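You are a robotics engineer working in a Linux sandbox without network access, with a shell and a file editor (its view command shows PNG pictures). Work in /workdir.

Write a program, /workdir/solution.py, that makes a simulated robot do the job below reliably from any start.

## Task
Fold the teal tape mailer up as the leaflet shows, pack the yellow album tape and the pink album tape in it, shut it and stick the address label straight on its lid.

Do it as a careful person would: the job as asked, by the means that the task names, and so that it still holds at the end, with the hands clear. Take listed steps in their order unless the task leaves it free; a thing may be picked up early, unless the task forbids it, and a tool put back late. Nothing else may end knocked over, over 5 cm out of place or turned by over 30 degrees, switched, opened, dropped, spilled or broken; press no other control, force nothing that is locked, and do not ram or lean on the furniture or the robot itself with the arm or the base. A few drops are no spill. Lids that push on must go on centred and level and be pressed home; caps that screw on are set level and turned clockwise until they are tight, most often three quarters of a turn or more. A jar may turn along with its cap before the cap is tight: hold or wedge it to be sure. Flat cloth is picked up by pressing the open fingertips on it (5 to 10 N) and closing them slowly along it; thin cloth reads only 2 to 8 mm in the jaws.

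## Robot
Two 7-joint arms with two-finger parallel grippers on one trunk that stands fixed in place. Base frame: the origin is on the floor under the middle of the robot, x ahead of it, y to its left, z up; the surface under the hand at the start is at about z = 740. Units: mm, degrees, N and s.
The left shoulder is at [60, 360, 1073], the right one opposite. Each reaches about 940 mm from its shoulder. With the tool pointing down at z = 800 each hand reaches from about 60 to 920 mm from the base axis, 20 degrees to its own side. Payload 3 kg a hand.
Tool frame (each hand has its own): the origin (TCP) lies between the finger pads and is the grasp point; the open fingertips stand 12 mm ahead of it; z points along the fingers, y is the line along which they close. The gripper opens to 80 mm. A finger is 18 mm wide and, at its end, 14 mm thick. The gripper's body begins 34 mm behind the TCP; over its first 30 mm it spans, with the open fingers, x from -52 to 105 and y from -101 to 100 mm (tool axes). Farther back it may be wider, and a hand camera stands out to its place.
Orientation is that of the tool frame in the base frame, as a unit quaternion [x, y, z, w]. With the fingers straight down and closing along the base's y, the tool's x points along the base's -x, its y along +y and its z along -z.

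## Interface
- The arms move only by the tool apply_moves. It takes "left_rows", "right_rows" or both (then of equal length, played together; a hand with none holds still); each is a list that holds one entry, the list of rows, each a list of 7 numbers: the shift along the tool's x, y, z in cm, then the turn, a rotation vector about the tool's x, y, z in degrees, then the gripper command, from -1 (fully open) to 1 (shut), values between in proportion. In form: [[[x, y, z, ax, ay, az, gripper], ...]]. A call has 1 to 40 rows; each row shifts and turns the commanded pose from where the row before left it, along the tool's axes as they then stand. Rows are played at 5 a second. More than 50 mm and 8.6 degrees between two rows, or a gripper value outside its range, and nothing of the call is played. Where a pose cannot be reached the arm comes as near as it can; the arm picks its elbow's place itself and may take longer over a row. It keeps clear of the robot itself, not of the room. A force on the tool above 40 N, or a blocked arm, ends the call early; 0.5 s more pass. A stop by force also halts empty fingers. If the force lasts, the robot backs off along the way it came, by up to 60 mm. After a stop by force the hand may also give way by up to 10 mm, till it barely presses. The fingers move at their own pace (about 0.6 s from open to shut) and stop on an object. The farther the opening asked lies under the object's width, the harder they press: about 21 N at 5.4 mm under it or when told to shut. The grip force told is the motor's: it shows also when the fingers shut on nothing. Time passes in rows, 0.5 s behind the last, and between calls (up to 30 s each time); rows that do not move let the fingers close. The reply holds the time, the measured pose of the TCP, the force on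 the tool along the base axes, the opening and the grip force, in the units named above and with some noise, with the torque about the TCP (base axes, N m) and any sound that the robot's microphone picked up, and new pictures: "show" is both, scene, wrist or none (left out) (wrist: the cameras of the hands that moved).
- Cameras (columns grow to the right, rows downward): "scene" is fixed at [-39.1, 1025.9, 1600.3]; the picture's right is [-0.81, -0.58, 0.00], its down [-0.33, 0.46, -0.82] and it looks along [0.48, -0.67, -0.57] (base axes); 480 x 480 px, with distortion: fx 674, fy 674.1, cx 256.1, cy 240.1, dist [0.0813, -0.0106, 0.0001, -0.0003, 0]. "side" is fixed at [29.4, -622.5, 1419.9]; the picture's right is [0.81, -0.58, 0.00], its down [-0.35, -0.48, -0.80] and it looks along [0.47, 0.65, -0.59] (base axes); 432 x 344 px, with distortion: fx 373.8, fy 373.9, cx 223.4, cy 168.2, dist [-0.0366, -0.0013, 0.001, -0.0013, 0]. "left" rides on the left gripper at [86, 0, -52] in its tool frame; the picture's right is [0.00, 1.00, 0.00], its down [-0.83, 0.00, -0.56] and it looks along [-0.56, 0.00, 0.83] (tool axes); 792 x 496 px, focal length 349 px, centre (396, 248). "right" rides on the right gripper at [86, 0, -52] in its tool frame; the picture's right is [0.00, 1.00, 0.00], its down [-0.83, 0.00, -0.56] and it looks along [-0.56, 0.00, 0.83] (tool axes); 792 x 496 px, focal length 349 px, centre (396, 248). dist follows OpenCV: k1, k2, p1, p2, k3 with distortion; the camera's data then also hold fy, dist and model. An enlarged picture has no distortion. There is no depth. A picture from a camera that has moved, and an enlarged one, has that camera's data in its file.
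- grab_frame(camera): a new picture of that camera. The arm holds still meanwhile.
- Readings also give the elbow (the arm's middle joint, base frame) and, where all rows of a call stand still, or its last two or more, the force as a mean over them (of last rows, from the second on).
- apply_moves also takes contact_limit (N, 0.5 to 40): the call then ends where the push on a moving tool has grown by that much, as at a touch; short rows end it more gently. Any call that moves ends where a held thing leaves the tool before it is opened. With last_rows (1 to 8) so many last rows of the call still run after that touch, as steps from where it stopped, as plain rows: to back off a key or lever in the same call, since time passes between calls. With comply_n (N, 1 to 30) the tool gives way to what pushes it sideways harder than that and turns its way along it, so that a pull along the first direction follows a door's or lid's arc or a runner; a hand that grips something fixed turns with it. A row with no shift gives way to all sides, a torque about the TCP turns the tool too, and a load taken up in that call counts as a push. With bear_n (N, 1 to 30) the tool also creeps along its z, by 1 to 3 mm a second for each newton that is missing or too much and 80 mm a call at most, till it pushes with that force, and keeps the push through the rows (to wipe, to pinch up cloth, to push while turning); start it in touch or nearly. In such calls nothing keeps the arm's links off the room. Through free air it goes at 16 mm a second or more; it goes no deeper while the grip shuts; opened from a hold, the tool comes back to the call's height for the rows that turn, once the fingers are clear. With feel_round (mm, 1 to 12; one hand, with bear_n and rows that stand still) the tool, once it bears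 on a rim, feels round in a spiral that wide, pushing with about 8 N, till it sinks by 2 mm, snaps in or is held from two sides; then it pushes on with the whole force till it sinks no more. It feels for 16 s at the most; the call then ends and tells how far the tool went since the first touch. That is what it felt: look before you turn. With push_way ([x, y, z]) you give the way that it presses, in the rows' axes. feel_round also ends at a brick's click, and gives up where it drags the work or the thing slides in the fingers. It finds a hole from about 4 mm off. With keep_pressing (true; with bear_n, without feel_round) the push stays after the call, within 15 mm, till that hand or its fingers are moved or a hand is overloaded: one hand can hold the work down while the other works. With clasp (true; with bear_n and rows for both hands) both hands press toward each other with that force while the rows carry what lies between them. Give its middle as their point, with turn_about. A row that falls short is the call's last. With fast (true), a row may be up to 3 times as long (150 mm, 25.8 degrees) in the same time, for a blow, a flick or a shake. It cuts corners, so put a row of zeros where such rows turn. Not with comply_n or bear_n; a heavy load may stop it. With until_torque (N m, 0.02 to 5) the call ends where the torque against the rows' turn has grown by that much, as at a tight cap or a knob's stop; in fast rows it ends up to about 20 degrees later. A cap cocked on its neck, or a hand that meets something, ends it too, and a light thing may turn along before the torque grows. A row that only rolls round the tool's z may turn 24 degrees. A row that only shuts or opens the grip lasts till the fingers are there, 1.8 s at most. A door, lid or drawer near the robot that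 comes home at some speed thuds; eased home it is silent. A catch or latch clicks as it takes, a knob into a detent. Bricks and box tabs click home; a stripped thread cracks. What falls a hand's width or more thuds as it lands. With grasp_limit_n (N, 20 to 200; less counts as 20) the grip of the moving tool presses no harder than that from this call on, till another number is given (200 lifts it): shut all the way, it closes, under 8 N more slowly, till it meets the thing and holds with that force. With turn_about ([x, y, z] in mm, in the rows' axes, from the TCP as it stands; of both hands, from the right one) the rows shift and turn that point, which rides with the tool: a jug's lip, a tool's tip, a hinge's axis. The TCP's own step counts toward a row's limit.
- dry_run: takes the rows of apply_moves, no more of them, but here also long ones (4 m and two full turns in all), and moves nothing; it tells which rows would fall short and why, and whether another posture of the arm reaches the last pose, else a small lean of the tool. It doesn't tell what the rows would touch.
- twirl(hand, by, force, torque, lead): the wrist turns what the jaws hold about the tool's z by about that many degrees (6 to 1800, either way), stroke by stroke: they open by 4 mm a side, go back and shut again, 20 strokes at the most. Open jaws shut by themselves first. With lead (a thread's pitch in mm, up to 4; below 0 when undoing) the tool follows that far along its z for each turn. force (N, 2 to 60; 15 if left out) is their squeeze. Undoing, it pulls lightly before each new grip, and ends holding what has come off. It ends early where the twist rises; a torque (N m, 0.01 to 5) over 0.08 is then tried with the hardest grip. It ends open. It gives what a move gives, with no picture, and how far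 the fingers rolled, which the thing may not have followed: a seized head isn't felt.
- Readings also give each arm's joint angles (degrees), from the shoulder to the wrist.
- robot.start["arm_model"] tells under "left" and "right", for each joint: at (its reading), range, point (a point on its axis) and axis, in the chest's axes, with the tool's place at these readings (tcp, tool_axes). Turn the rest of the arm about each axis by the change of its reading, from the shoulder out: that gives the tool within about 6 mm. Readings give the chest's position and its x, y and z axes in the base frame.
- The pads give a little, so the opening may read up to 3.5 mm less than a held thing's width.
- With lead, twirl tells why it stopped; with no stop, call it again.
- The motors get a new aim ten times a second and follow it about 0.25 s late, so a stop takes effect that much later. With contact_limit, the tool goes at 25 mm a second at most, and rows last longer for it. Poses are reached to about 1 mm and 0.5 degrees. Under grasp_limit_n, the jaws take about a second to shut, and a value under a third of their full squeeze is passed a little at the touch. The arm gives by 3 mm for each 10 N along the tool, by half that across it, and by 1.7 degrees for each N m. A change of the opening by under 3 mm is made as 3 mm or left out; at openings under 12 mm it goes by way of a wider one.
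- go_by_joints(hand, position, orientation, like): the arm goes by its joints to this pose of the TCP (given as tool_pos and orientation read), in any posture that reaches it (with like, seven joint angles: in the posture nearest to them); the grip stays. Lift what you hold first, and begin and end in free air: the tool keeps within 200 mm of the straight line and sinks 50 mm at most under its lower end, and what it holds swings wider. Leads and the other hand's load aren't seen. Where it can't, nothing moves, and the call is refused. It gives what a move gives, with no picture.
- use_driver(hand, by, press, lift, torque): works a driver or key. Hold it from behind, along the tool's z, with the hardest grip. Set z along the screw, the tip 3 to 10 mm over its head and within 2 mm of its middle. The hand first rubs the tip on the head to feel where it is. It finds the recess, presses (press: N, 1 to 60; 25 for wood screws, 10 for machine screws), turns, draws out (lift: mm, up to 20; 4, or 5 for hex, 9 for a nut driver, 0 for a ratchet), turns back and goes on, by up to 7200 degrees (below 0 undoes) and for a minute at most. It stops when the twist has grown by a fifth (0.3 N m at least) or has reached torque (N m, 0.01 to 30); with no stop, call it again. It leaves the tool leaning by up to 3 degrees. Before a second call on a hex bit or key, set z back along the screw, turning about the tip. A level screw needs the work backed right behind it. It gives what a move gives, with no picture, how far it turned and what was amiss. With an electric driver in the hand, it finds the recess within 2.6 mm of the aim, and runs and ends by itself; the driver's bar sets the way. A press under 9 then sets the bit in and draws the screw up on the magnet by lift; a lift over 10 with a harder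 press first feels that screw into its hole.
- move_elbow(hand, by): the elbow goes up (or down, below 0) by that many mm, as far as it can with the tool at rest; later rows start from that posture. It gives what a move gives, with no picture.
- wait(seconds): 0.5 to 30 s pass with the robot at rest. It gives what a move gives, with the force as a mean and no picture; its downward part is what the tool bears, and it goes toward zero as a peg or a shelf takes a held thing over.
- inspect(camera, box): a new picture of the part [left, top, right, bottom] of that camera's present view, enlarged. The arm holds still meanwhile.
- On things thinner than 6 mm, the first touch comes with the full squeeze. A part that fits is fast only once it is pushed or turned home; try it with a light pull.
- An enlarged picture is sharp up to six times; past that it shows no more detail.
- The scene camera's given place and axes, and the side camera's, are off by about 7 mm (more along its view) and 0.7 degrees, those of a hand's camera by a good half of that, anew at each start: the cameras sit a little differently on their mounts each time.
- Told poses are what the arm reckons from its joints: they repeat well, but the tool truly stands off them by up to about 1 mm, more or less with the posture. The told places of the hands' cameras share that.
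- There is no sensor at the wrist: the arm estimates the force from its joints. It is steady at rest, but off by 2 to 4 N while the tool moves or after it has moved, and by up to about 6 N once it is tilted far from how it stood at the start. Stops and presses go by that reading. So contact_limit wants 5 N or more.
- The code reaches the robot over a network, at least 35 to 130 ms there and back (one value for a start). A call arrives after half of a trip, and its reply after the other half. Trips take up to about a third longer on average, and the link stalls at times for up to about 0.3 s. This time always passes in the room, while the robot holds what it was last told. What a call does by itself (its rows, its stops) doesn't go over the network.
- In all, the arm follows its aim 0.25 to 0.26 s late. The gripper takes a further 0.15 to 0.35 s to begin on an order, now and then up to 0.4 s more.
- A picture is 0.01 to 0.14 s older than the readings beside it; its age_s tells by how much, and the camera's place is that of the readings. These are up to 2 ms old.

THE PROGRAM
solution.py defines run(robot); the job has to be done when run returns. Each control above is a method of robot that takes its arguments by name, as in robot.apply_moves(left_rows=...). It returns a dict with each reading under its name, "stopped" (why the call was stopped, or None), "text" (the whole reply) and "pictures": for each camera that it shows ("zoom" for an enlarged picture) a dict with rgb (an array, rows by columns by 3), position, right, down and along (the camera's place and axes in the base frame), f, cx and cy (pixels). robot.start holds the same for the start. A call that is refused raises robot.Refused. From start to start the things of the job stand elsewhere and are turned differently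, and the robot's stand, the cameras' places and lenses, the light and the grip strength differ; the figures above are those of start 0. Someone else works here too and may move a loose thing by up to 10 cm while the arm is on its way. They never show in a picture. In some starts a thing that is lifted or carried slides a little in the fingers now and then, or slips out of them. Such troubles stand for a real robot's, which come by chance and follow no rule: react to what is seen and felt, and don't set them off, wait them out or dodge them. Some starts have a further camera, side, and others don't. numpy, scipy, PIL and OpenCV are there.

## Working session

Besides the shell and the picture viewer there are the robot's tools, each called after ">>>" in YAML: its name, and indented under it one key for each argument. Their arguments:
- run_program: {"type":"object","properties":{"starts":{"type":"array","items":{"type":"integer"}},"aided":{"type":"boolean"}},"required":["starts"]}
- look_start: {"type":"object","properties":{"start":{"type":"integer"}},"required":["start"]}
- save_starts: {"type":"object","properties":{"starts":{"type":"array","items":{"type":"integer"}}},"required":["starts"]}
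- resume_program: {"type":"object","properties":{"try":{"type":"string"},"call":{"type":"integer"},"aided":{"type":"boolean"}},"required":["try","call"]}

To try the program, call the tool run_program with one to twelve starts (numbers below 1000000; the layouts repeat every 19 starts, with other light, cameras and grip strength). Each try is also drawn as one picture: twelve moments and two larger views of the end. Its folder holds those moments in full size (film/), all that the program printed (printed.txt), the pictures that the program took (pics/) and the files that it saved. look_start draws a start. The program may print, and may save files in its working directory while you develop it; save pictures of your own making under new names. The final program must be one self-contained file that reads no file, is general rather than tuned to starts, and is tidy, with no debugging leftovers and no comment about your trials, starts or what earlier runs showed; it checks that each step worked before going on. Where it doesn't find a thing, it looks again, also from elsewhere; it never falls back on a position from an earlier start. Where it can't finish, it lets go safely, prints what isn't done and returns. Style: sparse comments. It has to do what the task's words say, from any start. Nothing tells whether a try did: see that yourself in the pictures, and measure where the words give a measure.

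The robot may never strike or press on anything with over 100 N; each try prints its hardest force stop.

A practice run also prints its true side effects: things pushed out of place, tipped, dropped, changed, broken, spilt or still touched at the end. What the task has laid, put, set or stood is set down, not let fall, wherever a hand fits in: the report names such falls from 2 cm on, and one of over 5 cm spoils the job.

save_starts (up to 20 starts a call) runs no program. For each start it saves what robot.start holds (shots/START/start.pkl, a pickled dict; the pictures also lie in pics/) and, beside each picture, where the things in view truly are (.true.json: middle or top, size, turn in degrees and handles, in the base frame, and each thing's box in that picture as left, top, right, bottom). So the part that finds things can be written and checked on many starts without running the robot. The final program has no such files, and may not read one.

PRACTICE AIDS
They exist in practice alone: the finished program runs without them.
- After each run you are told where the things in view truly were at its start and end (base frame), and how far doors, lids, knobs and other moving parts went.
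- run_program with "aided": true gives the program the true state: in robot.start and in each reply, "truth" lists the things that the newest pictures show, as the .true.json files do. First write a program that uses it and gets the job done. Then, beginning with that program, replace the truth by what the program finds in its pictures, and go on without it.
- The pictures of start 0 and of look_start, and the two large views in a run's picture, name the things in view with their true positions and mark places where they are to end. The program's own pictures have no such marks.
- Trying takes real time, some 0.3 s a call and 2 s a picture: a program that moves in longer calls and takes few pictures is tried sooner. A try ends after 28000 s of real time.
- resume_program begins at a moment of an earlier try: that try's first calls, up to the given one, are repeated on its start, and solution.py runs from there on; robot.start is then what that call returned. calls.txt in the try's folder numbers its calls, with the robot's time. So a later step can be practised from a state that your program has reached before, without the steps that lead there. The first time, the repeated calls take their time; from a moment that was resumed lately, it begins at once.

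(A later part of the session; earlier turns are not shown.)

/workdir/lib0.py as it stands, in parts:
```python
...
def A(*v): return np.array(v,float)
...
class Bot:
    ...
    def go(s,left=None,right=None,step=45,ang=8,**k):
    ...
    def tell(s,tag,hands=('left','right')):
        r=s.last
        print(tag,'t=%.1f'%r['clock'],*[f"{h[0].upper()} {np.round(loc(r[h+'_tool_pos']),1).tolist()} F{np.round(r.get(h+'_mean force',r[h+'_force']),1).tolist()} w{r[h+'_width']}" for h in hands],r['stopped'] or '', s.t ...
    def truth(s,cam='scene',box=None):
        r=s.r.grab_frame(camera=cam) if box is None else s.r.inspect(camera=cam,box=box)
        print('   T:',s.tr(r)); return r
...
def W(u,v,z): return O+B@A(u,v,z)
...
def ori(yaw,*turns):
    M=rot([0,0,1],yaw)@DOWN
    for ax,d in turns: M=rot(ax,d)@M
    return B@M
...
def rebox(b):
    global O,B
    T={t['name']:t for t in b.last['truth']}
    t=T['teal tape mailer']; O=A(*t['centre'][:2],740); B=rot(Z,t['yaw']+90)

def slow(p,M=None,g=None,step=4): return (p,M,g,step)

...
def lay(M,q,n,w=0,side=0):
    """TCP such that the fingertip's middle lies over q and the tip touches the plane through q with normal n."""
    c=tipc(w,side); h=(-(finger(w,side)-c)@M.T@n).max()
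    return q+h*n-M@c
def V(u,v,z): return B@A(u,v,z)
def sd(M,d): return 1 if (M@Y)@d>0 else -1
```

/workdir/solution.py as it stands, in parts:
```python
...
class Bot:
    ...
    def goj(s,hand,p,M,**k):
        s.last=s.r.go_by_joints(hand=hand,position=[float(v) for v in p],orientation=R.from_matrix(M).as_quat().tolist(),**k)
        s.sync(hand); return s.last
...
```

```bash
cd /workdir; cat lib0.py > solution.py; cat >> solution.py <<'E'
def run(robot):
    b=Bot(robot); H=['right']; rebox(b)
    b.c['left']=(b.c['left'][0]-A(0,0,9.1),b.c['left'][1])
    b.go(left=[(W(25,60,25),ori(-179)),(W(35,80,25),),slow(W(35,80,7.5))],step=15); rebox(b)
    def P(a,r=45,L=25):
        t=np.radians(a); M=ori(90,(Y,-L)); n=V(-np.sin(t),0,-np.cos(t))
        return (lay(M,W(-56.5-r*np.cos(t),-77,1.4+r*np.sin(t))+1.4*n,n,80,sd(M,V(-1,0,0))),M)
    for a,T in ((145,0),(145,5),(145,10),(145,15),(145,30),(145,30)):
        b.go(right=[P(x) for x in list(range(60,a,15))+[a]],step=15); b.tell('a%d'%a,H)
        if T: b.last=robot.wait(seconds=T)
        b.go(right=[P(x) for x in range(a-20,55,-20)]+[P(58)],step=20); b.tell('  back',H)
    b.last=robot.wait(seconds=30); b.tell('  later',H)
    rebox(b)
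    b.go(left=[(W(35,80,25),),(W(20,0,25),),slow(W(20,0,7.5))],right=[(b.c['right'][0]+A(-10,0,70),),(W(0,-236,120),ori(90),1),(W(0,-236,25),),slow(W(0,-236,10.5))],step=25); rebox(b); b.tell('at')
    b.go(right=[(W(0,-230,10.5),ori(90)),(W(0,-221,10.5),)],step=2); b.tell('push')
    def E(a,r=124):
        t=np.radians(a); return (W(0,-88-r*np.cos(t)-9,12+r*np.sin(t)),)
    for a in (1,3,6,10,15,20,30,45):
        b.go(right=[E(a)],step=2 if a<7 else 5); b.tell('e%d'%a,H)
    b.truth('right')
E
```

```text
(no output)
```

>>> resume_program:
  try: "012_start0"
  call: 21
  aided: true

```text
start 0: the program crashed; ended at 195 s after 20 calls; force stops 1, the hardest at 40 N; side effects: tape mailer is still touched; picture: runs/018_start0/film.png
truly, at the start (base frame, mm): teal tape mailer middle [568.0, 45.0, 741.0], turned -91.0 degrees; yellow album tape middle [468.0, -349.0, 783.0], turned -136.0 degrees; teal tape mailer inside top [572.0, 45.0, 743.0], turned -91.0 degrees; pink album tape middle [516.0, -400.0, 783.0], turned -136.0 degrees; address label middle [470.0, 382.0, 815.0], turned -85.0 degrees; teal tape mailer left wall top middle [572.0, 198.0, 741.0], turned to 0.0 degrees (shut 90.0, open 0.0); teal tape mailer left outer wall middle [571.0, 164.0, 741.0], turned to -0.0 degrees (shut 90.0, open 0.0); teal tape mailer left inner wall middle [573.0, 231.0, 741.0], turned to 0.0 degrees (shut 90.0, open 0.0); teal tape mailer left back ear middle [657.0, 153.0, 741.0], turned to 0.0 degrees (shut 90.0, open 0.0); teal tape mailer left front ear middle [485.0, 156.0, 741.0], turned to -0.0 degrees (shut 90.0, open 0.0); tape holder middle [492.0, -375.0, 751.0], turned -136.0 degrees; teal tape mailer left lid wing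 middle [744.0, 140.0, 741.0], turned to 0.0 degrees (shut 90.0, open 0.0); mailer leaflet middle [766.0, 390.0, 873.0], turned -88.0 degrees; teal tape mailer back wall middle [656.0, 43.0, 741.0], turned to -0.0 degrees (shut 90.0, open 0.0); label feeder middle [508.0, 385.0, 777.0], turned -85.0 degrees; teal tape mailer front wall middle [482.0, 47.0, 741.0], turned to 0.0 degrees (shut 90.0, open 0.0)
truly, at the end (base frame, mm): teal tape mailer middle [468.0, 41.0, 741.0], turned -85.0 degrees; yellow album tape middle [468.0, -349.0, 783.0], turned -136.0 degrees; teal tape mailer inside top [472.0, 41.0, 743.0], turned -85.0 degrees; pink album tape middle [516.0, -400.0, 783.0], turned -136.0 degrees; address label middle [470.0, 382.0, 815.0], turned -85.0 degrees; teal tape mailer right inner wall middle [482.0, -145.0, 742.0], turned to 0.0 degrees (shut 90.0, open 0.0); teal tape mailer back wall middle [554.0, 48.0, 741.0], turned to -0.0 degrees (shut 90.0, open 0.0); teal tape mailer front wall middle [407.0, 36.0, 771.0], turned to 82.0 degrees (shut 90.0, open 0.0); teal tape mailer right wall top middle [480.0, -112.0, 742.0], turned to -0.0 degrees (shut 90.0, open 0.0); teal tape mailer right outer wall middle [477.0, -78.0, 742.0], turned to 0.0 degrees (shut 90.0, open 0.0); teal tape mailer left outer wall middle [458.0, 159.0, 742.0], turned to 0.0 degrees (shut 90.0, open 0.0); teal tape mailer left back ear middle [544.0, 157.0, 742.0], turned to 0.6 degrees (shut 90.0, open 0.0); teal tape mailer right back ear middle [562.0, -62.0, 742.0], turned to 0.0 degrees (shut 90.0, open 0.0); teal tape mailer left front ear middle [398.0, 145.0, 770.0], turned to -0.9 degrees (shut 90.0, open 0.0); teal tape mailer right front ear middle [415.0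, -74.0, 770.0], turned to -0.9 degrees (shut 90.0, open 0.0); teal tape mailer left wall top middle [455.0, 193.0, 742.0], turned to 0.0 degrees (shut 90.0, open 0.0)
truly, parts that move: teal tape mailer left wall top turns from 90 (shut) to 0 (open) degrees: 0 at the start, 0 to 0 on the way, 0 at the end; teal tape mailer left outer wall turns from 90 (shut) to 0 (open) degrees: -0 at the start, -0 to -0 on the way, 0 at the end; teal tape mailer left inner wall turns from 90 (shut) to 0 (open) degrees: 0 at the start, 0 to 0 on the way, -0 at the end; teal tape mailer left back ear turns from 90 (shut) to 0 (open) degrees: 0 at the start, 0 to 0.6 on the way, 0.6 at the end; teal tape mailer left front ear turns from 90 (shut) to 0 (open) degrees: -0 at the start, -7.1 to -0 on the way, -0.9 at the end; teal tape mailer left lid wing turns from 90 (shut) to 0 (open) degrees: 0 at the start, 0 to 0.5 on the way, 0.5 at the end; teal tape mailer back wall turns from 90 (shut) to 0 (open) degrees: -0 at the start, -0 to -0 on the way, -0 at the end; teal tape mailer front wall turns from 90 (shut) to 0 (open) degrees: 0 at the start, 0 to 138.3 on the way, 82 at the end
741.0] -86.0 tilt0 lbe=1 rfe=-5 lfe=-5 fw=138
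  back t=58.1 R [-50.5, -76.4, 66.2] F[0.0, 0.1, 1.1] w79.9  box[467.0, 41.0, 741.0] -86.0 tilt0 rfe=-1 lbe=1 fw=81 lfe=-1
a145 t=60.1 R [14.8, -76.0, 61.8] F[-3.9, 1.1, 6.2] w79.9  box[467.0, 41.0, 741.0] -86.0 tilt0 lbe=1 rfe=-4 lfe=-5 fw=138
  back t=72.2 R [-50.3, -76.8, 66.4] F[0.5, -0.6, 0.4] w79.9  box[467.0, 41.0, 741.0] -86.0 tilt0 rfe=-1 lbe=1 fw=82 lfe=-1
a145 t=74.1 R [14.7, -76.3, 61.8] F[-3.9, 0.6, 6.9] w79.9  box[467.0, 41.0, 741.0] -86.0 tilt0 lbe=1 rfe=-4 lfe=-4 fw=137
  back t=91.3 R [-51.2, -76.3, 65.6] F[1.4, 0.7, -0.9] w79.9  box[467.0, 41.0, 741.0] -86.0 tilt0 rfe=-1 lbe=1 fw=82 lfe=-1
a145 t=93.2 R [14.6, -76.2, 61.7] F[-2.2, 0.9, 5.2] w79.9  box[467.0, 41.0, 741.0] -86.0 tilt0 lbe=1 rfe=-4 lfe=-4 fw=137
  back t=125.3 R [-50.9, -76.5, 65.8] F[0.4, 0.3, 0.2] w79.9  box[467.0, 41.0, 741.0] -86.0 tilt0 rfe=-1 lbe=1 fw=82 lfe=-1
a145 t=127.3 R [14.5, -76.6, 61.7] F[-2.6, 0.6, 6.4] w79.9  box[467.0, 41.0, 741.0] -85.0 tilt0 lbe=1 rfe=-3 lfe=-3 fw=137
  back t=159.4 R [-51.0, -76.7, 66.3] F[-0.1, -0.5, -0.9] w79.9  box[468.0, 41.0, 741.0] -85.0 tilt0 rfe=-1 lbe=1 fw=82 lfe=-1
  later t=189.9 R [-50.8, -76.8, 66.3] F[-0.2, -0.4, -0.9] w79.9  box[468.0, 41.0, 741.0] -85.0 tilt0 rfe=-1 lbe=1 fw=82 lfe=-1
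STOP t=194.6 L [18.2, 1.5, 15.4] F[0.0, -0.1, 1.8] w0.0 R [-1.8, -236.1, 12.8] F[1.8, -0.8, -0.4] w0.0 stopped in row 19 (right hand): the force on the tool passed its limit at 40 N (the readings are from after the stop); the commanded pose is now the measured one box[468.0, 41.0, 741.0] -85.0 tilt0 fw=82 lbe=1 lfe=-1 rfe=-1
Traceback (most recent call last):
  File "solution.py", line 105, in run
    b.go(left=[(W(35,80,25),),(W(20,0,25),),slow(W(20,0,7.5))],right=[(b.c['right'][0]+A(-10,0,70),),(W(0,-236,120),ori(90),1),(W(0,-236,25),),slow(W(0,-236,10.5))],step=25); rebox(b); b.tell('at')
    ~~~~^^^^^^^^^^^^^^^^^^^^^^^^^^^^^^^^^^^^^^^^^^^^^^^^^^^^^^^^^^^^^^^^^^^^^^^^^^^^^^^^^^^^^^^^^^^^^^^^^^^^^^^^^^^^^^^^^^^^^^^^^^^^^^^^^^^^^^^^^^^^^^^^^^^^^^^^^^^^^^^^^^^^^
  File "solution.py", line 46, in go
    if s.last['stopped']: s.tell('STOP'); s.sync(*rr); assert 'contact_limit' in k; break
                                                              ^^^^^^^^^^^^^^^^^^^^
AssertionError
```

```bash
cd /workdir; head -4 runs/018*/printed.txt
```

```text
a145 t=47.4 R [15.2, -76.2, 62.1] F[-3.2, 1.4, 6.2] w79.9  box[466.0, 41.0, 741.0] -86.0 tilt0 lbe=1 rfe=-5 lfe=-5 fw=138
  back t=49.1 R [-50.1, -76.4, 66.6] F[1.6, 0.6, 0.2] w79.9  box[466.0, 41.0, 741.0] -86.0 tilt0 rfe=-1 lbe=1 fw=69 lfe=-1
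a145 t=51.0 R [14.8, -76.1, 61.8] F[-3.4, 0.9, 5.4] w79.9  box[467.0, 41.0, 741.0] -86.0 tilt0 lbe=1 rfe=-5 lfe=-5 fw=138
  back t=58.1 R [-50.5, -76.4, 66.2] F[0.0, 0.1, 1.1] w79.9  box[467.0, 41.0, 741.0] -86.0 tilt0 rfe=-1 lbe=1 fw=81 lfe=-1
```

```bash
cd /workdir
cat > main.py <<'E'
import numpy as np
import cv2
from scipy.spatial.transform import Rotation

X, Y, Z = np.eye(3)
DOWN = np.diag([-1.0, 1.0, -1.0])
SIDE = {'left': 1, 'right': -1}
OTHER = {'left': 'right', 'right': 'left'}


def vec(*v):
    return np.array(v, float)


def rot(axis, deg):
    return Rotation.from_rotvec(np.asarray(axis, float) * np.radians(deg)).as_matrix()


def sin(deg):
    return np.sin(np.radians(deg))


def cos(deg):
    return np.cos(np.radians(deg))


class Failed(Exception):
    pass


class Frame:
    """A frame on the table: u points away from the robot, v to the left (to the right if side is -1)."""

    def __init__(self, origin, yaw, side=1):
        self.origin, self.yaw, self.side = np.array(origin, float), yaw, side
        self.axes = rot(Z, yaw) * [1, side, 1]

    def of(self, hand):
        return Frame(self.origin, self.yaw, SIDE[hand])

    def at(self, u, v, z):
        return self.origin + self.axes @ vec(u, v, z)

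    def dir(self, u, v, z):
        return self.axes @ vec(u, v, z)

    def local(self, p):
        return (np.asarray(p, float) - self.origin) @ self.axes

    def tool(self, camera, back=0.0, out=0.0):
        """Fingers down with the camera turned from the front towards +v, leaning towards +u and +v."""
        lean = np.cross(Z, self.dir(back, out, 0))
        return rot(lean, 1) @ rot(Z, self.yaw - self.side * camera) @ DOWN


def to(p=None, M=None, w=None, speed=220, rest=0):
    return p, M, w, speed, rest


def tip(p, M, w=None, speed=220, rest=0, off=(0, 0)):
    """Waypoint that puts the point of the fingertips' plane with tool coordinates off at p."""
    return to(p - M @ vec(*off, 12), M, w, speed, rest)


class Arms:
    def __init__(self, robot):
        self.robot, self.last = robot, robot.start
        self.aim = {h: self.pose(h) for h in SIDE}
        self.gap = {h: float(np.clip(robot.start[h + '_width'], 0, 80)) for h in SIDE}

    def pose(self, hand):
        return (np.array(self.last[hand + '_tool_pos'], float),
                Rotation.from_quat(self.last[hand + '_orientation']).as_matrix())

    def width(self, hand):
        return self.last[hand + '_width']

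    def force(self, hand):
        return np.array(self.last.get(hand + '_mean force', self.last[hand + '_force']), float)

    def rows(self, hand, way):
        (p, M), gap, rows = self.aim[hand], self.gap[hand], []
        for q, N, w, speed, rest in way:
            q, N, gap = p if q is None else q, M if N is None else N, gap if w is None else w
            turn = Rotation.from_matrix(M.T @ N).as_rotvec(degrees=True)
            n = max(1, int(np.ceil(max(np.linalg.norm(q - p) * 5 / speed, np.linalg.norm(turn) / 8.4) - 1e-6)))
            for _ in range(n):
                rows.append([*(M.T @ (q - p) / n / 10), *(turn / n), 1 - gap / 40])
                M = M @ rot(turn, 1 / n)
            rows += [[0] * 6 + [1 - gap / 40]] * rest
            p = q
        self.aim[hand], self.gap[hand] = (p, M), gap
        return [[float(v) for v in row] for row in rows]

    def go(self, ways, **options):
        """Plays waypoints for one or both hands. Returns False if a touch ended the move early."""
        rows = {h: self.rows(h, way) for h, way in ways.items()}
        n = max(map(len, rows.values()))
        for r in rows.values():
            r += [[0.0] * 6 + r[-1][6:]] * (n - len(r))
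        for i in range(0, n, 40):
            self.last = self.robot.apply_moves(**{h + '_rows': [r[i:i + 40]] for h, r in rows.items()}, **options)
            short = 'out of reach' in self.last['text']
            if self.last['stopped'] or short:
                for h in rows:
                    self.aim[h] = self.pose(h)
                if short or 'contact_limit' not in options:
                    raise Failed(self.last['stopped'] or self.last['text'][-600:])
                return False
        return True

    def wait(self, seconds):
        self.last = self.robot.wait(seconds=seconds)


def press(f, u, v, M, w, z, depth, off=(0, 0)):
    """Waypoints that set the fingertips gently on a surface at height z and press depth mm into it."""
    return [tip(f.at(u, v, z + 9), M, w, rest=1, off=off), tip(f.at(u, v, z - 2), M, speed=14, off=off),
            tip(f.at(u, v, z - depth), M, speed=25, off=off)]


class Job:
    def __init__(self, robot):
        self.robot, self.arms = robot, Arms(robot)
        self.go = self.arms.go
        self.box = None
E
cat > dev.py <<'E'

# ---- dev shim
import pickle, base64
class Counted:
    def __init__(s, r, n=0): s.r=r; s.n=n; s.start=r.start; s.Refused=r.Refused; s.truth=r.start.get('truth',[])
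    def __getattr__(s, k):
        f=getattr(s.r,k)
        def g(**kw):
            o=f(**kw); s.n+=1
            if isinstance(o,dict) and o.get('truth'): s.truth=o['truth']
            return o
        return g
ABBR={'front wall':'fw','back wall':'bw','lid':'lid','tuck flap':'tuck'}
def _tr(self):
    o=[]
    for t in self.robot.truth:
        n=t['name'].replace('teal tape mailer','').strip()
        if 'now' in t:
            if abs(t['now'])>=1.5: o.append(f"{ABBR.get(n) or ''.join(w[0] for w in n.split())}={t['now']:.0f}")
        elif n=='' and self.box is not None:
            c=self.box.local(t['centre']); o.insert(0,f"box({c[0]:.0f},{c[1]:.0f},{c[2]:.0f}) y{t['yaw']+90-self.box.yaw:.0f} t{t['tilt']}")
    return ' '.join(o[:1]+sorted(o[1:]))
def _tell(self,tag,*hands):
    a=self.arms; r=a.last; f=self.box or Frame((0,0,740),0); o=[]
    for h in hands:
        p,M=a.pose(h); q=f.local(p+M@vec(0,0,12)); F=f.axes.T@a.force(h)
        o.append(f"{h[0].upper()}({q[0]:.1f},{q[1]:.1f},{q[2]:.1f}) F({F[0]:.0f},{F[1]:.0f},{F[2]:.0f}) w{a.width(h)}")
    snd=[l for l in r['text'].split('\n') if any(k in l for k in('sound','click','thud'))]
    print(f"{tag} #{self.robot.n} t{r['clock']:.0f}",*o,_tr(self),*snd)
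def _true(self,name):
    return next((t for t in self.robot.truth if t['name']==name),None)
def _truebox(self):
    t=_true(self,'teal tape mailer'); self.box=Frame((*t['centre'][:2],740),t['yaw']+90)
def _mark(self,name):
    st={k:v for k,v in self.__dict__.items() if k not in('robot','arms','go')}
    enc=lambda v:('F',v.origin,v.yaw,v.side) if isinstance(v,Frame) else v
    pickle.dump(dict(n=self.robot.n,aim=self.arms.aim,gap=self.arms.gap,st={k:enc(v) for k,v in st.items()}),open(f'ck_{name}.pkl','wb'))
    print(f'[ck {name} #{self.robot.n}]')
def _snap(self,*cams):
    for c in cams: self.robot.grab_frame(camera=c)
def _zoom(self,cam,centre=None,size=300):
    c=self.robot.start['pictures'].get(cam) or self.cams[cam]; P=self.box.at(*(centre or (0,0,50)))
    d=P-np.array(c['position']); z=d@np.array(c['along']); x=c['cx']+c['f']*(d@np.array(c['right']))/z; y=c['cy']+c['f']*(d@np.array(c['down']))/z
    r=size/2*c['f']/z; W,H=c['size'] if 'size' in c else c['rgb'].shape[1::-1]
    self.robot.inspect(camera=cam,box=[int(max(0,x-r)),int(max(0,y-r)),int(min(W,x+r)),int(min(H,y+r))])
Job.tell=_tell; Job.true=_true; Job.truebox=_truebox; Job.mark=_mark; Job.snap=_snap; Job.zoom=_zoom
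def begin(robot):
    ck=pickle.loads(base64.b64decode(CK)) if CK else None
    robot.start.setdefault('pictures',{})
    j=Job(Counted(robot,ck['n'] if ck else 0))
    if ck:
        j.arms.aim,j.arms.gap=ck['aim'],ck['gap']
        for k,v in ck['st'].items(): setattr(j,k,Frame(*v[1:]) if isinstance(v,tuple) and len(v)==4 and isinstance(v[0],str) and v[0]=='F' else v)
    else:
        j.cams={k:{**{q:c[q] for q in('position','right','down','along','f','cx','cy')},'size':c['rgb'].shape[1::-1]} for k,c in robot.start['pictures'].items() if k in('scene','side')}
    return j
def run(robot):
    j=begin(robot)
    try: experiment(j)
    except Failed as e:
        print('FAILED',e); j.tell('fail','left','right')
E
cat > mk.py <<'E'
import sys,base64,glob,pickle
ck=''
if len(sys.argv)>2:
    d=glob.glob(f'runs/{int(sys.argv[1]):03d}_*')[0]; raw=open(f'{d}/ck_{sys.argv[2]}.pkl','rb').read(); ck=base64.b64encode(raw).decode()
    print('resume',d[5:],pickle.loads(raw)['n'])
open('solution.py','w').write(open('main.py').read()+open('dev.py').read()+f'CK={ck!r}\n'+open('exp.py').read())
compile(open('solution.py').read(),'s','exec')
E
cat > exp.py <<'E'
def drag(j,goal,yaw):
    f=j.box.of('left'); g=Frame((*goal,740),yaw)
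    j.go({'left':[tip(f.at(0,0,60),f.tool(90),80)]+press(f,0,0,f.tool(90),80,2.8,5)+[tip(g.at(0,0,-2.2),g.tool(90),speed=80,rest=1),tip(g.at(0,0,30),g.tool(90))]})
    j.truebox(); print(j.box.origin,j.box.yaw)
def experiment(j):
    j.truebox(); drag(j,(450,20),0)
    L,R=j.box.of('left'),j.box.of('right')
    ML=L.tool(179,back=18); MR=R.tool(90)
    j.go({'left':[tip(L.at(100,10,80),ML,80)]+press(L,100,10,ML,80,2.8+3,7),'right':[tip(R.at(-140,35,120),R.tool(60),0),tip(R.at(-140,35,30),MR)]})
    j.tell('hold','left'); j.truebox(); R=j.box.of('right'); MR=R.tool(90)
    j.mark('held')
    j.go({'right':press(R,-140,35,MR,0,0,1)}); j.tell('table','right')
    j.go({'right':[tip(R.at(-128.5,35,-0.5),MR,speed=12)]}); j.tell('push','right')
    for a in (1,3,6,10,15,25,40,55,70,85):
        r=np.interp(a,[0,10,40,85],[171,170.5,167,163])
        j.go({'right':[tip(R.at(56.5-r*cos(a)-14,35,r*sin(a)-np.interp(a,[10,40],[0.5,10])),MR,speed=12 if a<7 else 60)]}); j.tell(f'a{a}','right')
    j.zoom('side',size=450)
E
python3 mk.py
```

```text
(no output)
```

>>> run_program:
  starts: [0]
  aided: true

```text
start 0: the program ran to its end; ended at 23 s after 12 calls; force stops 0; side effects: tape mailer front is still touched; tape mailer back is still touched; picture: runs/019_start0/film.png
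truly, at the start (base frame, mm): teal tape mailer middle [568.0, 45.0, 741.0], turned -91.0 degrees; yellow album tape middle [468.0, -349.0, 783.0], turned -136.0 degrees; teal tape mailer inside top [572.0, 45.0, 743.0], turned -91.0 degrees; pink album tape middle [516.0, -400.0, 783.0], turned -136.0 degrees; address label middle [470.0, 382.0, 815.0], turned -85.0 degrees; teal tape mailer left wall top middle [572.0, 198.0, 741.0], turned to 0.0 degrees (shut 90.0, open 0.0); teal tape mailer left outer wall middle [571.0, 164.0, 741.0], turned to -0.0 degrees (shut 90.0, open 0.0); teal tape mailer left inner wall middle [573.0, 231.0, 741.0], turned to 0.0 degrees (shut 90.0, open 0.0); teal tape mailer left back ear middle [657.0, 153.0, 741.0], turned to 0.0 degrees (shut 90.0, open 0.0); teal tape mailer left front ear middle [485.0, 156.0, 741.0], turned to -0.0 degrees (shut 90.0, open 0.0); tape holder middle [492.0, -375.0, 751.0], turned -136.0 degrees; teal tape mailer left lid wing middle [744.0, 140.0, 741.0], turned to 0.0 degrees (shut 90.0, open 0.0); mailer leaflet middle [766.0, 390.0, 873.0], turned -88.0 degrees; teal tape mailer back wall middle [656.0, 43.0, 741.0], turned to -0.0 degrees (shut 90.0, open 0.0); label feeder middle [508.0, 385.0, 777.0], turned -85.0 degrees; teal tape mailer front wall middle [482.0, 47.0, 741.0], turned to 0.0 degrees (shut 90.0, open 0.0)
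truly, at the end (base frame, mm): teal tape mailer middle [496.0, 25.0, 763.0], turned -89.0 degrees; yellow album tape middle [468.0, -349.0, 783.0], turned -136.0 degrees; teal tape mailer inside top [500.0, 25.0, 763.0], turned -89.0 degrees; pink album tape middle [516.0, -400.0, 783.0], turned -136.0 degrees; address label middle [470.0, 382.0, 815.0], turned -85.0 degrees; teal tape mailer back wall middle [579.0, 26.0, 742.0], turned to 21.6 degrees (shut 90.0, open 0.0); teal tape mailer front wall middle [430.0, 24.0, 811.0], turned to 40.1 degrees (shut 90.0, open 0.0); teal tape mailer lid middle [665.0, 27.0, 742.0], turned to 0.7 degrees (shut 90.0, open 0.0); teal tape mailer right front ear middle [432.0, -86.0, 810.0], turned to 0.1 degrees (shut 90.0, open 0.0); teal tape mailer left back ear middle [576.0, 136.0, 742.0], turned to 0.1 degrees (shut 90.0, open 0.0); teal tape mailer left lid wing middle [664.0, 126.0, 742.0], turned to 0.1 degrees (shut 90.0, open 0.0); teal tape mailer right back ear middle [579.0, -84.0, 742.0], turned to 0.0 degrees (shut 90.0, open 0.0); teal tape mailer right lid wing middle [666.0, -72.0, 742.0], turned to 0.0 degrees (shut 90.0, open 0.0); teal tape mailer left outer wall middle [495.0, 144.0, 763.0], turned to 0.0 degrees (shut 90.0, open 0.0); teal tape mailer tuck flap middle [746.0, 28.0, 742.0], turned to 0.0 degrees (shut 90.0, open 0.0); teal tape mailer right outer wall middle [498.0, -94.0, 763.0], turned to 0.0 degrees (shut 90.0, open 0.0)
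truly, parts that move: teal tape mailer left wall top turns from 90 (shut) to 0 (open) degrees: 0 at the start, 0 to 0 on the way, -0 at the end; teal tape mailer left outer wall turns from 90 (shut) to 0 (open) degrees: -0 at the start, -0 to -0 on the way, 0 at the end; teal tape mailer left inner wall turns from 90 (shut) to 0 (open) degrees: 0 at the start, 0 to 0 on the way, 0 at the end; teal tape mailer left back ear turns from 90 (shut) to 0 (open) degrees: 0 at the start, 0 to 0.1 on the way, 0.1 at the end; teal tape mailer left front ear turns from 90 (shut) to 0 (open) degrees: -0 at the start, -0 to 0.1 on the way, 0.1 at the end; teal tape mailer left lid wing turns from 90 (shut) to 0 (open) degrees: 0 at the start, 0 to 0.1 on the way, 0.1 at the end; teal tape mailer back wall turns from 90 (shut) to 0 (open) degrees: -0 at the start, -0 to 21.6 on the way, 21.6 at the end; teal tape mailer front wall turns from 90 (shut) to 0 (open) degrees: 0 at the start, 0 to 40.1 on the way, 40.1 at the end
[487.  25. 740.] 1.0
hold #2 t11 L(100.8,9.0,5.8) F(-5,4,18) w79.5 box(1,-0,2) y0 t0
[ck held #2]
table #3 t13 R(-140.9,-34.8,0.7) F(-1,1,2) w0.0 box(0,0,2) y0 t0
push #4 t14 R(-131.7,-35.5,0.4) F(-7,-2,5) w0.0 box(0,0,2) y0 t0
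a1 #5 t15 R(-130.1,-35.6,1.8) F(-5,-1,-0) w0.0 box(1,-0,2) y0 t0
a3 #6 t16 R(-129.9,-35.8,8.1) F(-5,-1,-1) w0.0 box(1,-0,4) y0 t2 bw=2
a6 #7 t18 R(-129.2,-35.9,16.3) F(-3,-3,-1) w0.0 box(2,-0,6) y0 t5 bw=5
a10 #8 t18 R(-127.8,-35.6,28.4) F(-5,-2,-2) w0.0 box(2,-0,10) y0 t8 bw=8 fw=2
a15 #9 t19 R(-124.4,-35.7,41.5) F(-7,-3,-0) w0.0 box(3,-0,14) y0 t12 bw=11 fw=4
a25 #10 t21 R(-114.9,-35.9,66.5) F(-10,-3,3) w0.0 box(6,-0,20) y0 t19 bw=19 fw=9
a40 #11 t22 R(-87.4,-35.7,97.7) F(-5,-2,0) w0.0 box(8,-0,23) y0 t22 bw=22 fw=40
FAILED ol_pos: [402.1, -12.2, 849.9]
right_orientation: [0.714, -0.7, -0.001, 0.003]
right_force: [-5.5, -1.7, 0.2]
right_moment: [-0.02, -0.11, 0.06]
right_width: 0.0
right_grip_force: 16.8
right_joint angles: [19.4, 14.7, 24.5, 139.4, -12.7, 28.1, -36.6]
right_elbow: [193.2, -277.0, 1359.9]
right hand out of reach, approached as far as the arm can: row 1 (row 1: the arm would meet the other arm; short by 11.0 mm and 0.0 degrees)
right joints allow a turn about the tool's z of: [140.0, -180.0]
chest position: [-0.2, -0.2, 1073.1]
chest axes: [[1.0, 0.0, 0.0003], [0.0, 1.0, 0.0], [-0.0003, 0.0, 1.0]]
fail #12 t23 L(103.8,9.6,5.9) F(7,1,14) w79.7 R(-86.6,-35.7,97.9) F(-6,-2,0) w0.0 box(8,-0,23) y0 t22 bw=22 fw=40
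```

View /workdir/runs/019_start0/film.png

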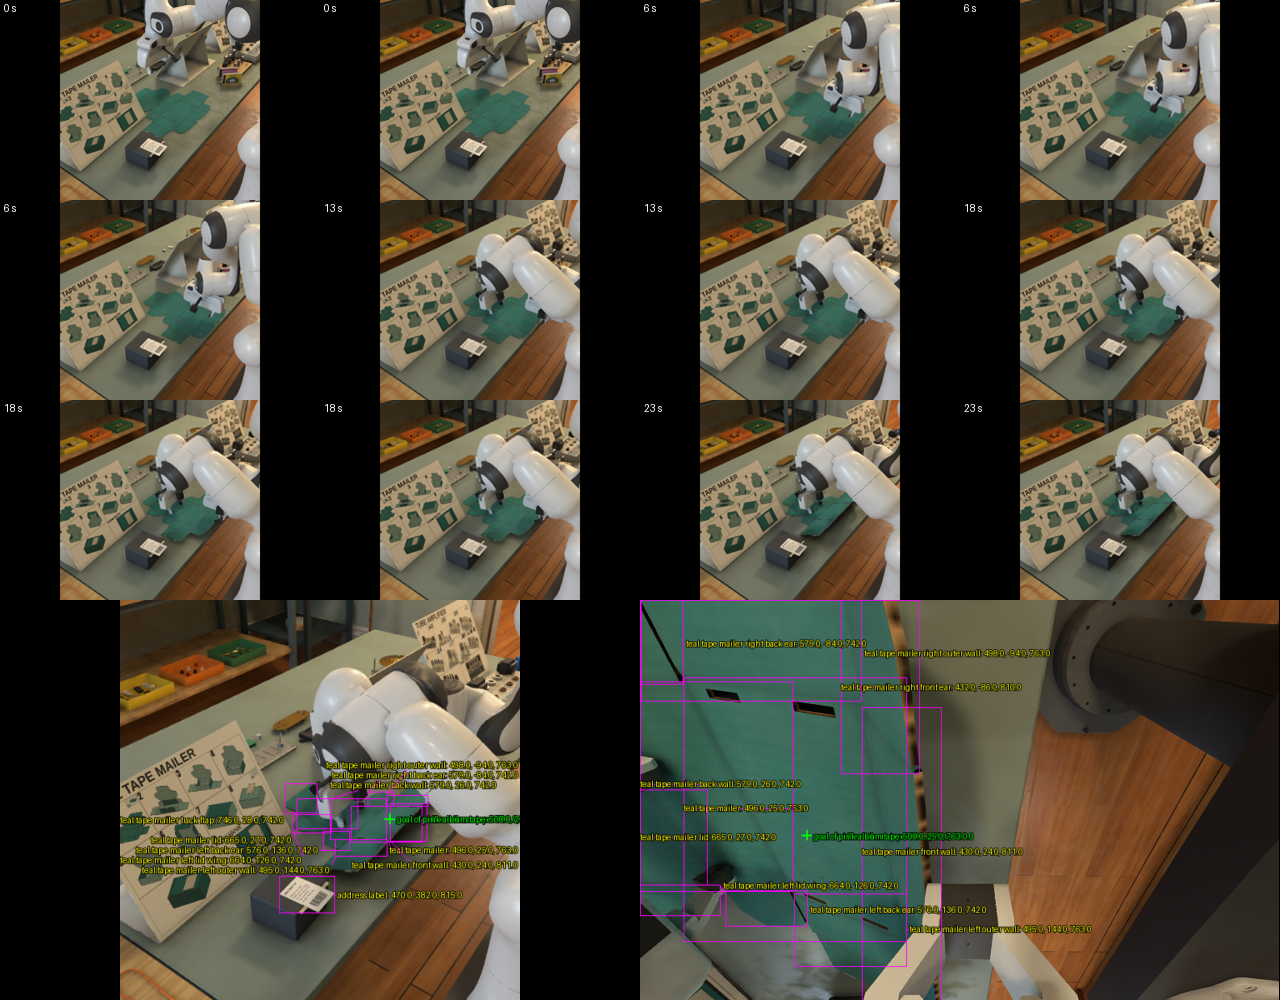

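```bash
cd /workdir; python3 - <<'E'
s=open('main.py').read()
s=s.replace("raise Failed(self.last['stopped'] or self.last['text'][-600:])","raise Failed(self.last['stopped'] or next(t for t in self.last['text'].split('\\n') if 'out of reach' in t))")
open('main.py','w').write(s)
E
cat > exp.py <<'E'
def drag(j,goal,yaw):
    f=j.box.of('left'); g=Frame((*goal,740),yaw)
    j.go({'left':[tip(f.at(0,0,60),f.tool(90),80)]+press(f,0,0,f.tool(90),80,2.8,5)+[tip(g.at(0,0,-2.2),g.tool(90),speed=80,rest=1),tip(g.at(0,0,30),g.tool(90))]})
    j.truebox(); print(j.box.origin,j.box.yaw)
def experiment(j):
    j.truebox(); drag(j,(405,10),0)
    L,R=j.box.of('left'),j.box.of('right')
    ML=L.tool(0); MR=R.tool(90)
    j.go({'left':[tip(L.at(205,22,80),ML,80)]+press(L,205,22,ML,80,2.8,8),'right':[tip(R.at(-140,25,120),R.tool(60),0),tip(R.at(-140,25,30),MR)]})
    j.tell('hold','left'); j.truebox(); R=j.box.of('right'); MR=R.tool(90)
    j.mark('held')
    j.go({'right':press(R,-140,25,MR,0,0,1)+[tip(R.at(-128.5,25,-0.5),MR,speed=12)]}); j.tell('push','right')
    for u,z,s in ((-114.5,9,12),(-112.5,30,40),(-107,55,60),(-97,80,60),(-90,75,30),(-85,62,30),(-80,52,30),(-65,50,60),(-48,48,60)):
        j.go({'right':[tip(R.at(u-14,25,z),MR,speed=s)]}); j.tell(f'{u},{z}','right')
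    j.go({'right':[tip(R.at(-100,25,50),MR),tip(R.at(-100,40,75),MR,80),tip(R.at(-75,60,75),MR)]}); j.tell('hop','right')
    j.mark('hop')
    MP=R.tool(90,out=12)
    j.go({'right':[tip(R.at(-75,60,38),MP,speed=80),tip(R.at(-56.5,60,40),MP,0,speed=30,rest=3)]}); j.tell('pinch','right','left')
    j.mark('pinch')
    def T(a,low=0): return tip(R.at(56.5-113*cos(a),60,40+113*sin(a)-low),MP,speed=90)
    for a in (15,30,50,70,90):
        j.go({'right':[T(a-7),T(a)]}); j.tell(f'T{a}','right')
    j.zoom('side',size=450)
    j.go({'left':[tip(L.at(215,40,60),ML),tip(L.at(150,200,300),ML)]}); j.tell('left off','right')
    for a in (105,120,130,140):
        j.go({'right':[T(a-7,2),T(a,2)]}); j.tell(f'T{a}','right')
    j.arms.wait(5); j.zoom('side',size=450)
    for a in (120,100,80,60,40,20,0):
        j.go({'right':[T(a+10,3),T(a,3)]}); j.tell(f'T{a}','right')
    j.mark('turned')
E
python3 mk.py
```

```text
(no output)
```

>>> run_program:
  starts: [0]
  aided: true

```text
start 0: the program ran to its end; ended at 23 s after 11 calls; force stops 1, the hardest at 40 N; side effects: tape mailer lid is still touched; picture: runs/020_start0/film.png
truly, at the start (base frame, mm): teal tape mailer middle [568.0, 45.0, 741.0], turned -91.0 degrees; yellow album tape middle [468.0, -349.0, 783.0], turned -136.0 degrees; teal tape mailer inside top [572.0, 45.0, 743.0], turned -91.0 degrees; pink album tape middle [516.0, -400.0, 783.0], turned -136.0 degrees; address label middle [470.0, 382.0, 815.0], turned -85.0 degrees; teal tape mailer left wall top middle [572.0, 198.0, 741.0], turned to 0.0 degrees (shut 90.0, open 0.0); teal tape mailer left outer wall middle [571.0, 164.0, 741.0], turned to -0.0 degrees (shut 90.0, open 0.0); teal tape mailer left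 inner wall middle [573.0, 231.0, 741.0], turned to 0.0 degrees (shut 90.0, open 0.0); teal tape mailer left back ear middle [657.0, 153.0, 741.0], turned to 0.0 degrees (shut 90.0, open 0.0); teal tape mailer left front ear middle [485.0, 156.0, 741.0], turned to -0.0 degrees (shut 90.0, open 0.0); tape holder middle [492.0, -375.0, 751.0], turned -136.0 degrees; teal tape mailer left lid wing middle [744.0, 140.0, 741.0], turned to 0.0 degrees (shut 90.0, open 0.0); mailer leaflet middle [766.0, 390.0, 873.0], turned -88.0 degrees; teal tape mailer back wall middle [656.0, 43.0, 741.0], turned to -0.0 degrees (shut 90.0, open 0.0); label feeder middle [508.0, 385.0, 777.0], turned -85.0 degrees; teal tape mailer front wall middle [482.0, 47.0, 741.0], turned to 0.0 degrees (shut 90.0, open 0.0)
truly, at the end (base frame, mm): teal tape mailer middle [492.0, 18.0, 744.0], turned -87.0 degrees; yellow album tape middle [468.0, -349.0, 783.0], turned -136.0 degrees; teal tape mailer inside top [496.0, 18.0, 745.0], turned -87.0 degrees; pink album tape middle [516.0, -400.0, 783.0], turned -136.0 degrees; address label middle [470.0, 382.0, 815.0], turned -85.0 degrees; teal tape mailer lid middle [665.0, 25.0, 742.0], turned to 0.0 degrees (shut 90.0, open 0.0); teal tape mailer front wall middle [406.0, 14.0, 748.0], turned to 1.1 degrees (shut 90.0, open 0.0); teal tape mailer left lid wing middle [661.0, 125.0, 742.0], turned to 0.5 degrees (shut 90.0, open 0.0); teal tape mailer tuck flap middle [746.0, 29.0, 742.0], turned to 0.2 degrees (shut 90.0, open 0.0); teal tape mailer back wall middle [579.0, 22.0, 742.0], turned to 2.5 degrees (shut 90.0, open 0.0); teal tape mailer right front ear middle [412.0, -96.0, 748.0], turned to 0.0 degrees (shut 90.0, open 0.0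); teal tape mailer right lid wing middle [669.0, -74.0, 742.0], turned to 0.6 degrees (shut 90.0, open 0.0); teal tape mailer left back ear middle [573.0, 131.0, 742.0], turned to 0.1 degrees (shut 90.0, open 0.0); teal tape mailer left front ear middle [402.0, 124.0, 748.0], turned to 0.1 degrees (shut 90.0, open 0.0); teal tape mailer right back ear middle [583.0, -88.0, 742.0], turned to 0.1 degrees (shut 90.0, open 0.0); teal tape mailer right outer wall middle [497.0, -101.0, 744.0], turned to 0.0 degrees (shut 90.0, open 0.0)
truly, parts that move: teal tape mailer left wall top turns from 90 (shut) to 0 (open) degrees: 0 at the start, 0 to 0 on the way, -0 at the end; teal tape mailer left outer wall turns from 90 (shut) to 0 (open) degrees: -0 at the start, -0 to -0 on the way, 0 at the end; teal tape mailer left inner wall turns from 90 (shut) to 0 (open) degrees: 0 at the start, 0 to 0 on the way, 0 at the end; teal tape mailer left back ear turns from 90 (shut) to 0 (open) degrees: 0 at the start, 0 to 0.1 on the way, 0.1 at the end; teal tape mailer left front ear turns from 90 (shut) to 0 (open) degrees: -0 at the start, -0 to 0.1 on the way, 0.1 at the end; teal tape mailer left lid wing turns from 90 (shut) to 0 (open) degrees: 0 at the start, 0 to 0.5 on the way, 0.5 at the end; teal tape mailer back wall turns from 90 (shut) to 0 (open) degrees: -0 at the start, -0 to 21.3 on the way, 2.5 at the end; teal tape mailer front wall turns from 90 (shut) to 0 (open) degrees: 0 at the start, -0.1 to 12.1 on the way, 1.1 at the end
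[455.  17. 740.] 1.0
hold #2 t12 L(206.0,21.2,3.2) F(-6,2,17) w79.9 box(1,-1,2) y0 t0
[ck held #2]
push #3 t14 R(-129.9,-25.2,0.5) F(-3,-1,-1) w0.0 box(1,-0,2) y0 t0
-114.5,9 #4 t16 R(-129.9,-25.4,9.5) F(-3,-2,-3) w0.0 box(1,-0,6) y0 t3
-112.5,30 #5 t17 R(-127.5,-25.0,30.6) F(-3,-1,-1) w0.0 box(2,-0,14) y0 t8 bw=4 lid=4
-107,55 #6 t18 R(-122.8,-25.2,55.4) F(-4,-0,-1) w0.0 box(4,-0,25) y0 t15 bw=7 fw=2 lid=8
-97,80 #7 t19 R(-113.9,-24.9,80.5) F(-8,-2,2) w0.0 box(6,-0,33) y0 t22 bw=12 fw=5 lid=10
-90,75 #8 t20 R(-108.9,-25.1,75.9) F(-12,-3,4) w0.0 box(7,-0,23) y0 t22 bw=21 fw=12
-85,62 #9 t21 R(-104.9,-25.4,63.1) F(-15,-4,6) w0.0 box(15,1,18) y1 t17 bw=17 fw=12
-80,52 #10 t22 R(-99.7,-25.7,52.1) F(-15,-4,4) w0.0 box(23,1,15) y1 t14 bw=14 fw=10
FAILED stopped in row 2 (left hand): the force on the tool passed its limit at 40 N (the readings are from after the stop); the commanded pose is now the measured one
fail #11 t23 L(209.0,24.0,3.5) F(0,0,1) w79.9 R(-92.8,-25.5,52.0) F(1,-1,-1) w0.0 box(36,1,4) y2 t3 bw=2
```

```bash
cd /workdir; python3 - <<'E'
s=open('main.py').read()
s=s.replace('''def tip(p, M, w=None, speed=220, rest=0, off=(0, 0)):
    """Waypoint that puts the point of the fingertips' plane with tool coordinates off at p."""
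    return to(p - M @ vec(*off, 12), M, w, speed, rest)''','''def tip(p, M, w=None, speed=220, rest=0):
    """Waypoint that puts the point midway between the fingertips at p."""
    return to(p - 12 * M[:, 2], M, w, speed, rest)


def across(M, way):
    """The closing direction of the jaws, signed to agree with way."""
    return M[:, 1] * np.sign(M[:, 1] @ way)''')
s=s.replace(", off=(0, 0)):","):").replace(", off=off)",")")
open('main.py','w').write(s)
E
cat > exp.py <<'E'
def drag(j,goal,yaw):
    f=j.box.of('left'); g=Frame((*goal,740),yaw)
    j.go({'left':[tip(f.at(0,0,60),f.tool(90),80)]+press(f,0,0,f.tool(90),80,2.8,5)+[tip(g.at(0,0,-2.2),g.tool(90),speed=80,rest=1),tip(g.at(0,0,30),g.tool(90))]})
    j.truebox(); print(j.box.origin,j.box.yaw)
def experiment(j):
    j.truebox(); drag(j,(405,10),0)
    L,R=j.box.of('left'),j.box.of('right')
    ML=L.tool(0,back=12); MR=R.tool(90)
    j.go({'left':[tip(L.at(100,22,80),ML,80)]+press(L,100,22,ML,80,4.7,8),'right':[tip(R.at(-140,25,120),R.tool(60),0),tip(R.at(-140,25,30),MR)]})
    j.tell('hold','left')
    j.mark('held')
    j.go({'right':press(R,-140,25,MR,0,0,1)+[tip(R.at(-128,25,-0.5),MR,speed=12)]}); j.tell('push','right')
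    def E(a,r): return R.at(56.5-r*cos(a),25,r*sin(a))
    for a,s in ((3,12),(10,40),(20,60),(30,60)):
        j.go({'right':[tip(E(a,170.5-a/20)+R.dir(-14,0,0),MR,speed=s)]}); j.tell(f'a{a}','right')
    j.arms.wait(2)
    MS=R.tool(90,back=-30); fr=across(MS,R.dir(-1,0,0))
    def pad(p,w,d=0,**k): return tip(p-fr*w/2+d*MS[:,2],MS,w,**k)
    j.go({'right':[tip(R.at(-135,25,60),MR),pad(R.at(-140,60,45),80),pad(R.at(-138,60,10),80,speed=80)]}); j.tell('hop','right')
    def E(a,r): return R.at(56.5-r*cos(a),60,1.4+r*sin(a))
    j.go({'right':[pad(R.at(-108,60,10),80,speed=60)]}); j.tell('under','right')
    for a in (12,20,28,37):
        j.go({'right':[pad(E(a,174),80,21,speed=60)]}); j.tell(f's{a}','right')
    j.go({'right':[pad(E(37,174),w,21,speed=60) for w in(60,40,20)]+[pad(E(37,167)+fr*1.4,0,21,speed=15,rest=3)]}); j.tell('pinch','right','left')
    j.zoom('side',size=450)
    j.mark('pinch')
    MV=L.tool(0)
    j.go({'left':[tip(L.at(100,22,20),ML),tip(L.at(205,22,25),MV)]+press(L,205,22,MV,80,2.8,7)}); j.tell('moved','right','left')
    def T(a,lean=0,low=0): 
        M=R.tool(90,back=lean); return tip(R.at(56.5-113*cos(a),60,1.4+113*sin(a)-low)-40*M[:,2],M,speed=90)
    for a,l in ((35,-22),(50,-10),(70,0),(90,0)):
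        j.go({'right':[T(a,l)]}); j.tell(f'T{a}','right')
    j.go({'left':[tip(L.at(215,40,60),MV),tip(L.at(150,200,300),MV)]}); j.tell('left off','right')
    for a in (105,120,130,140):
        j.go({'right':[T(a-7,0,1),T(a,0,1)]}); j.tell(f'T{a}','right')
    j.arms.wait(5); j.zoom('side',size=450)
    for a,l,lo in ((120,0,0),(100,-20,-3),(80,-45,-8),(60,-40,0),(40,-25,0),(20,-10,0),(0,0,0)):
        j.go({'right':[T(a,l,lo)]}); j.tell(f'T{a}','right')
    j.mark('turned')
E
python3 mk.py
```

```text
(no output)
```

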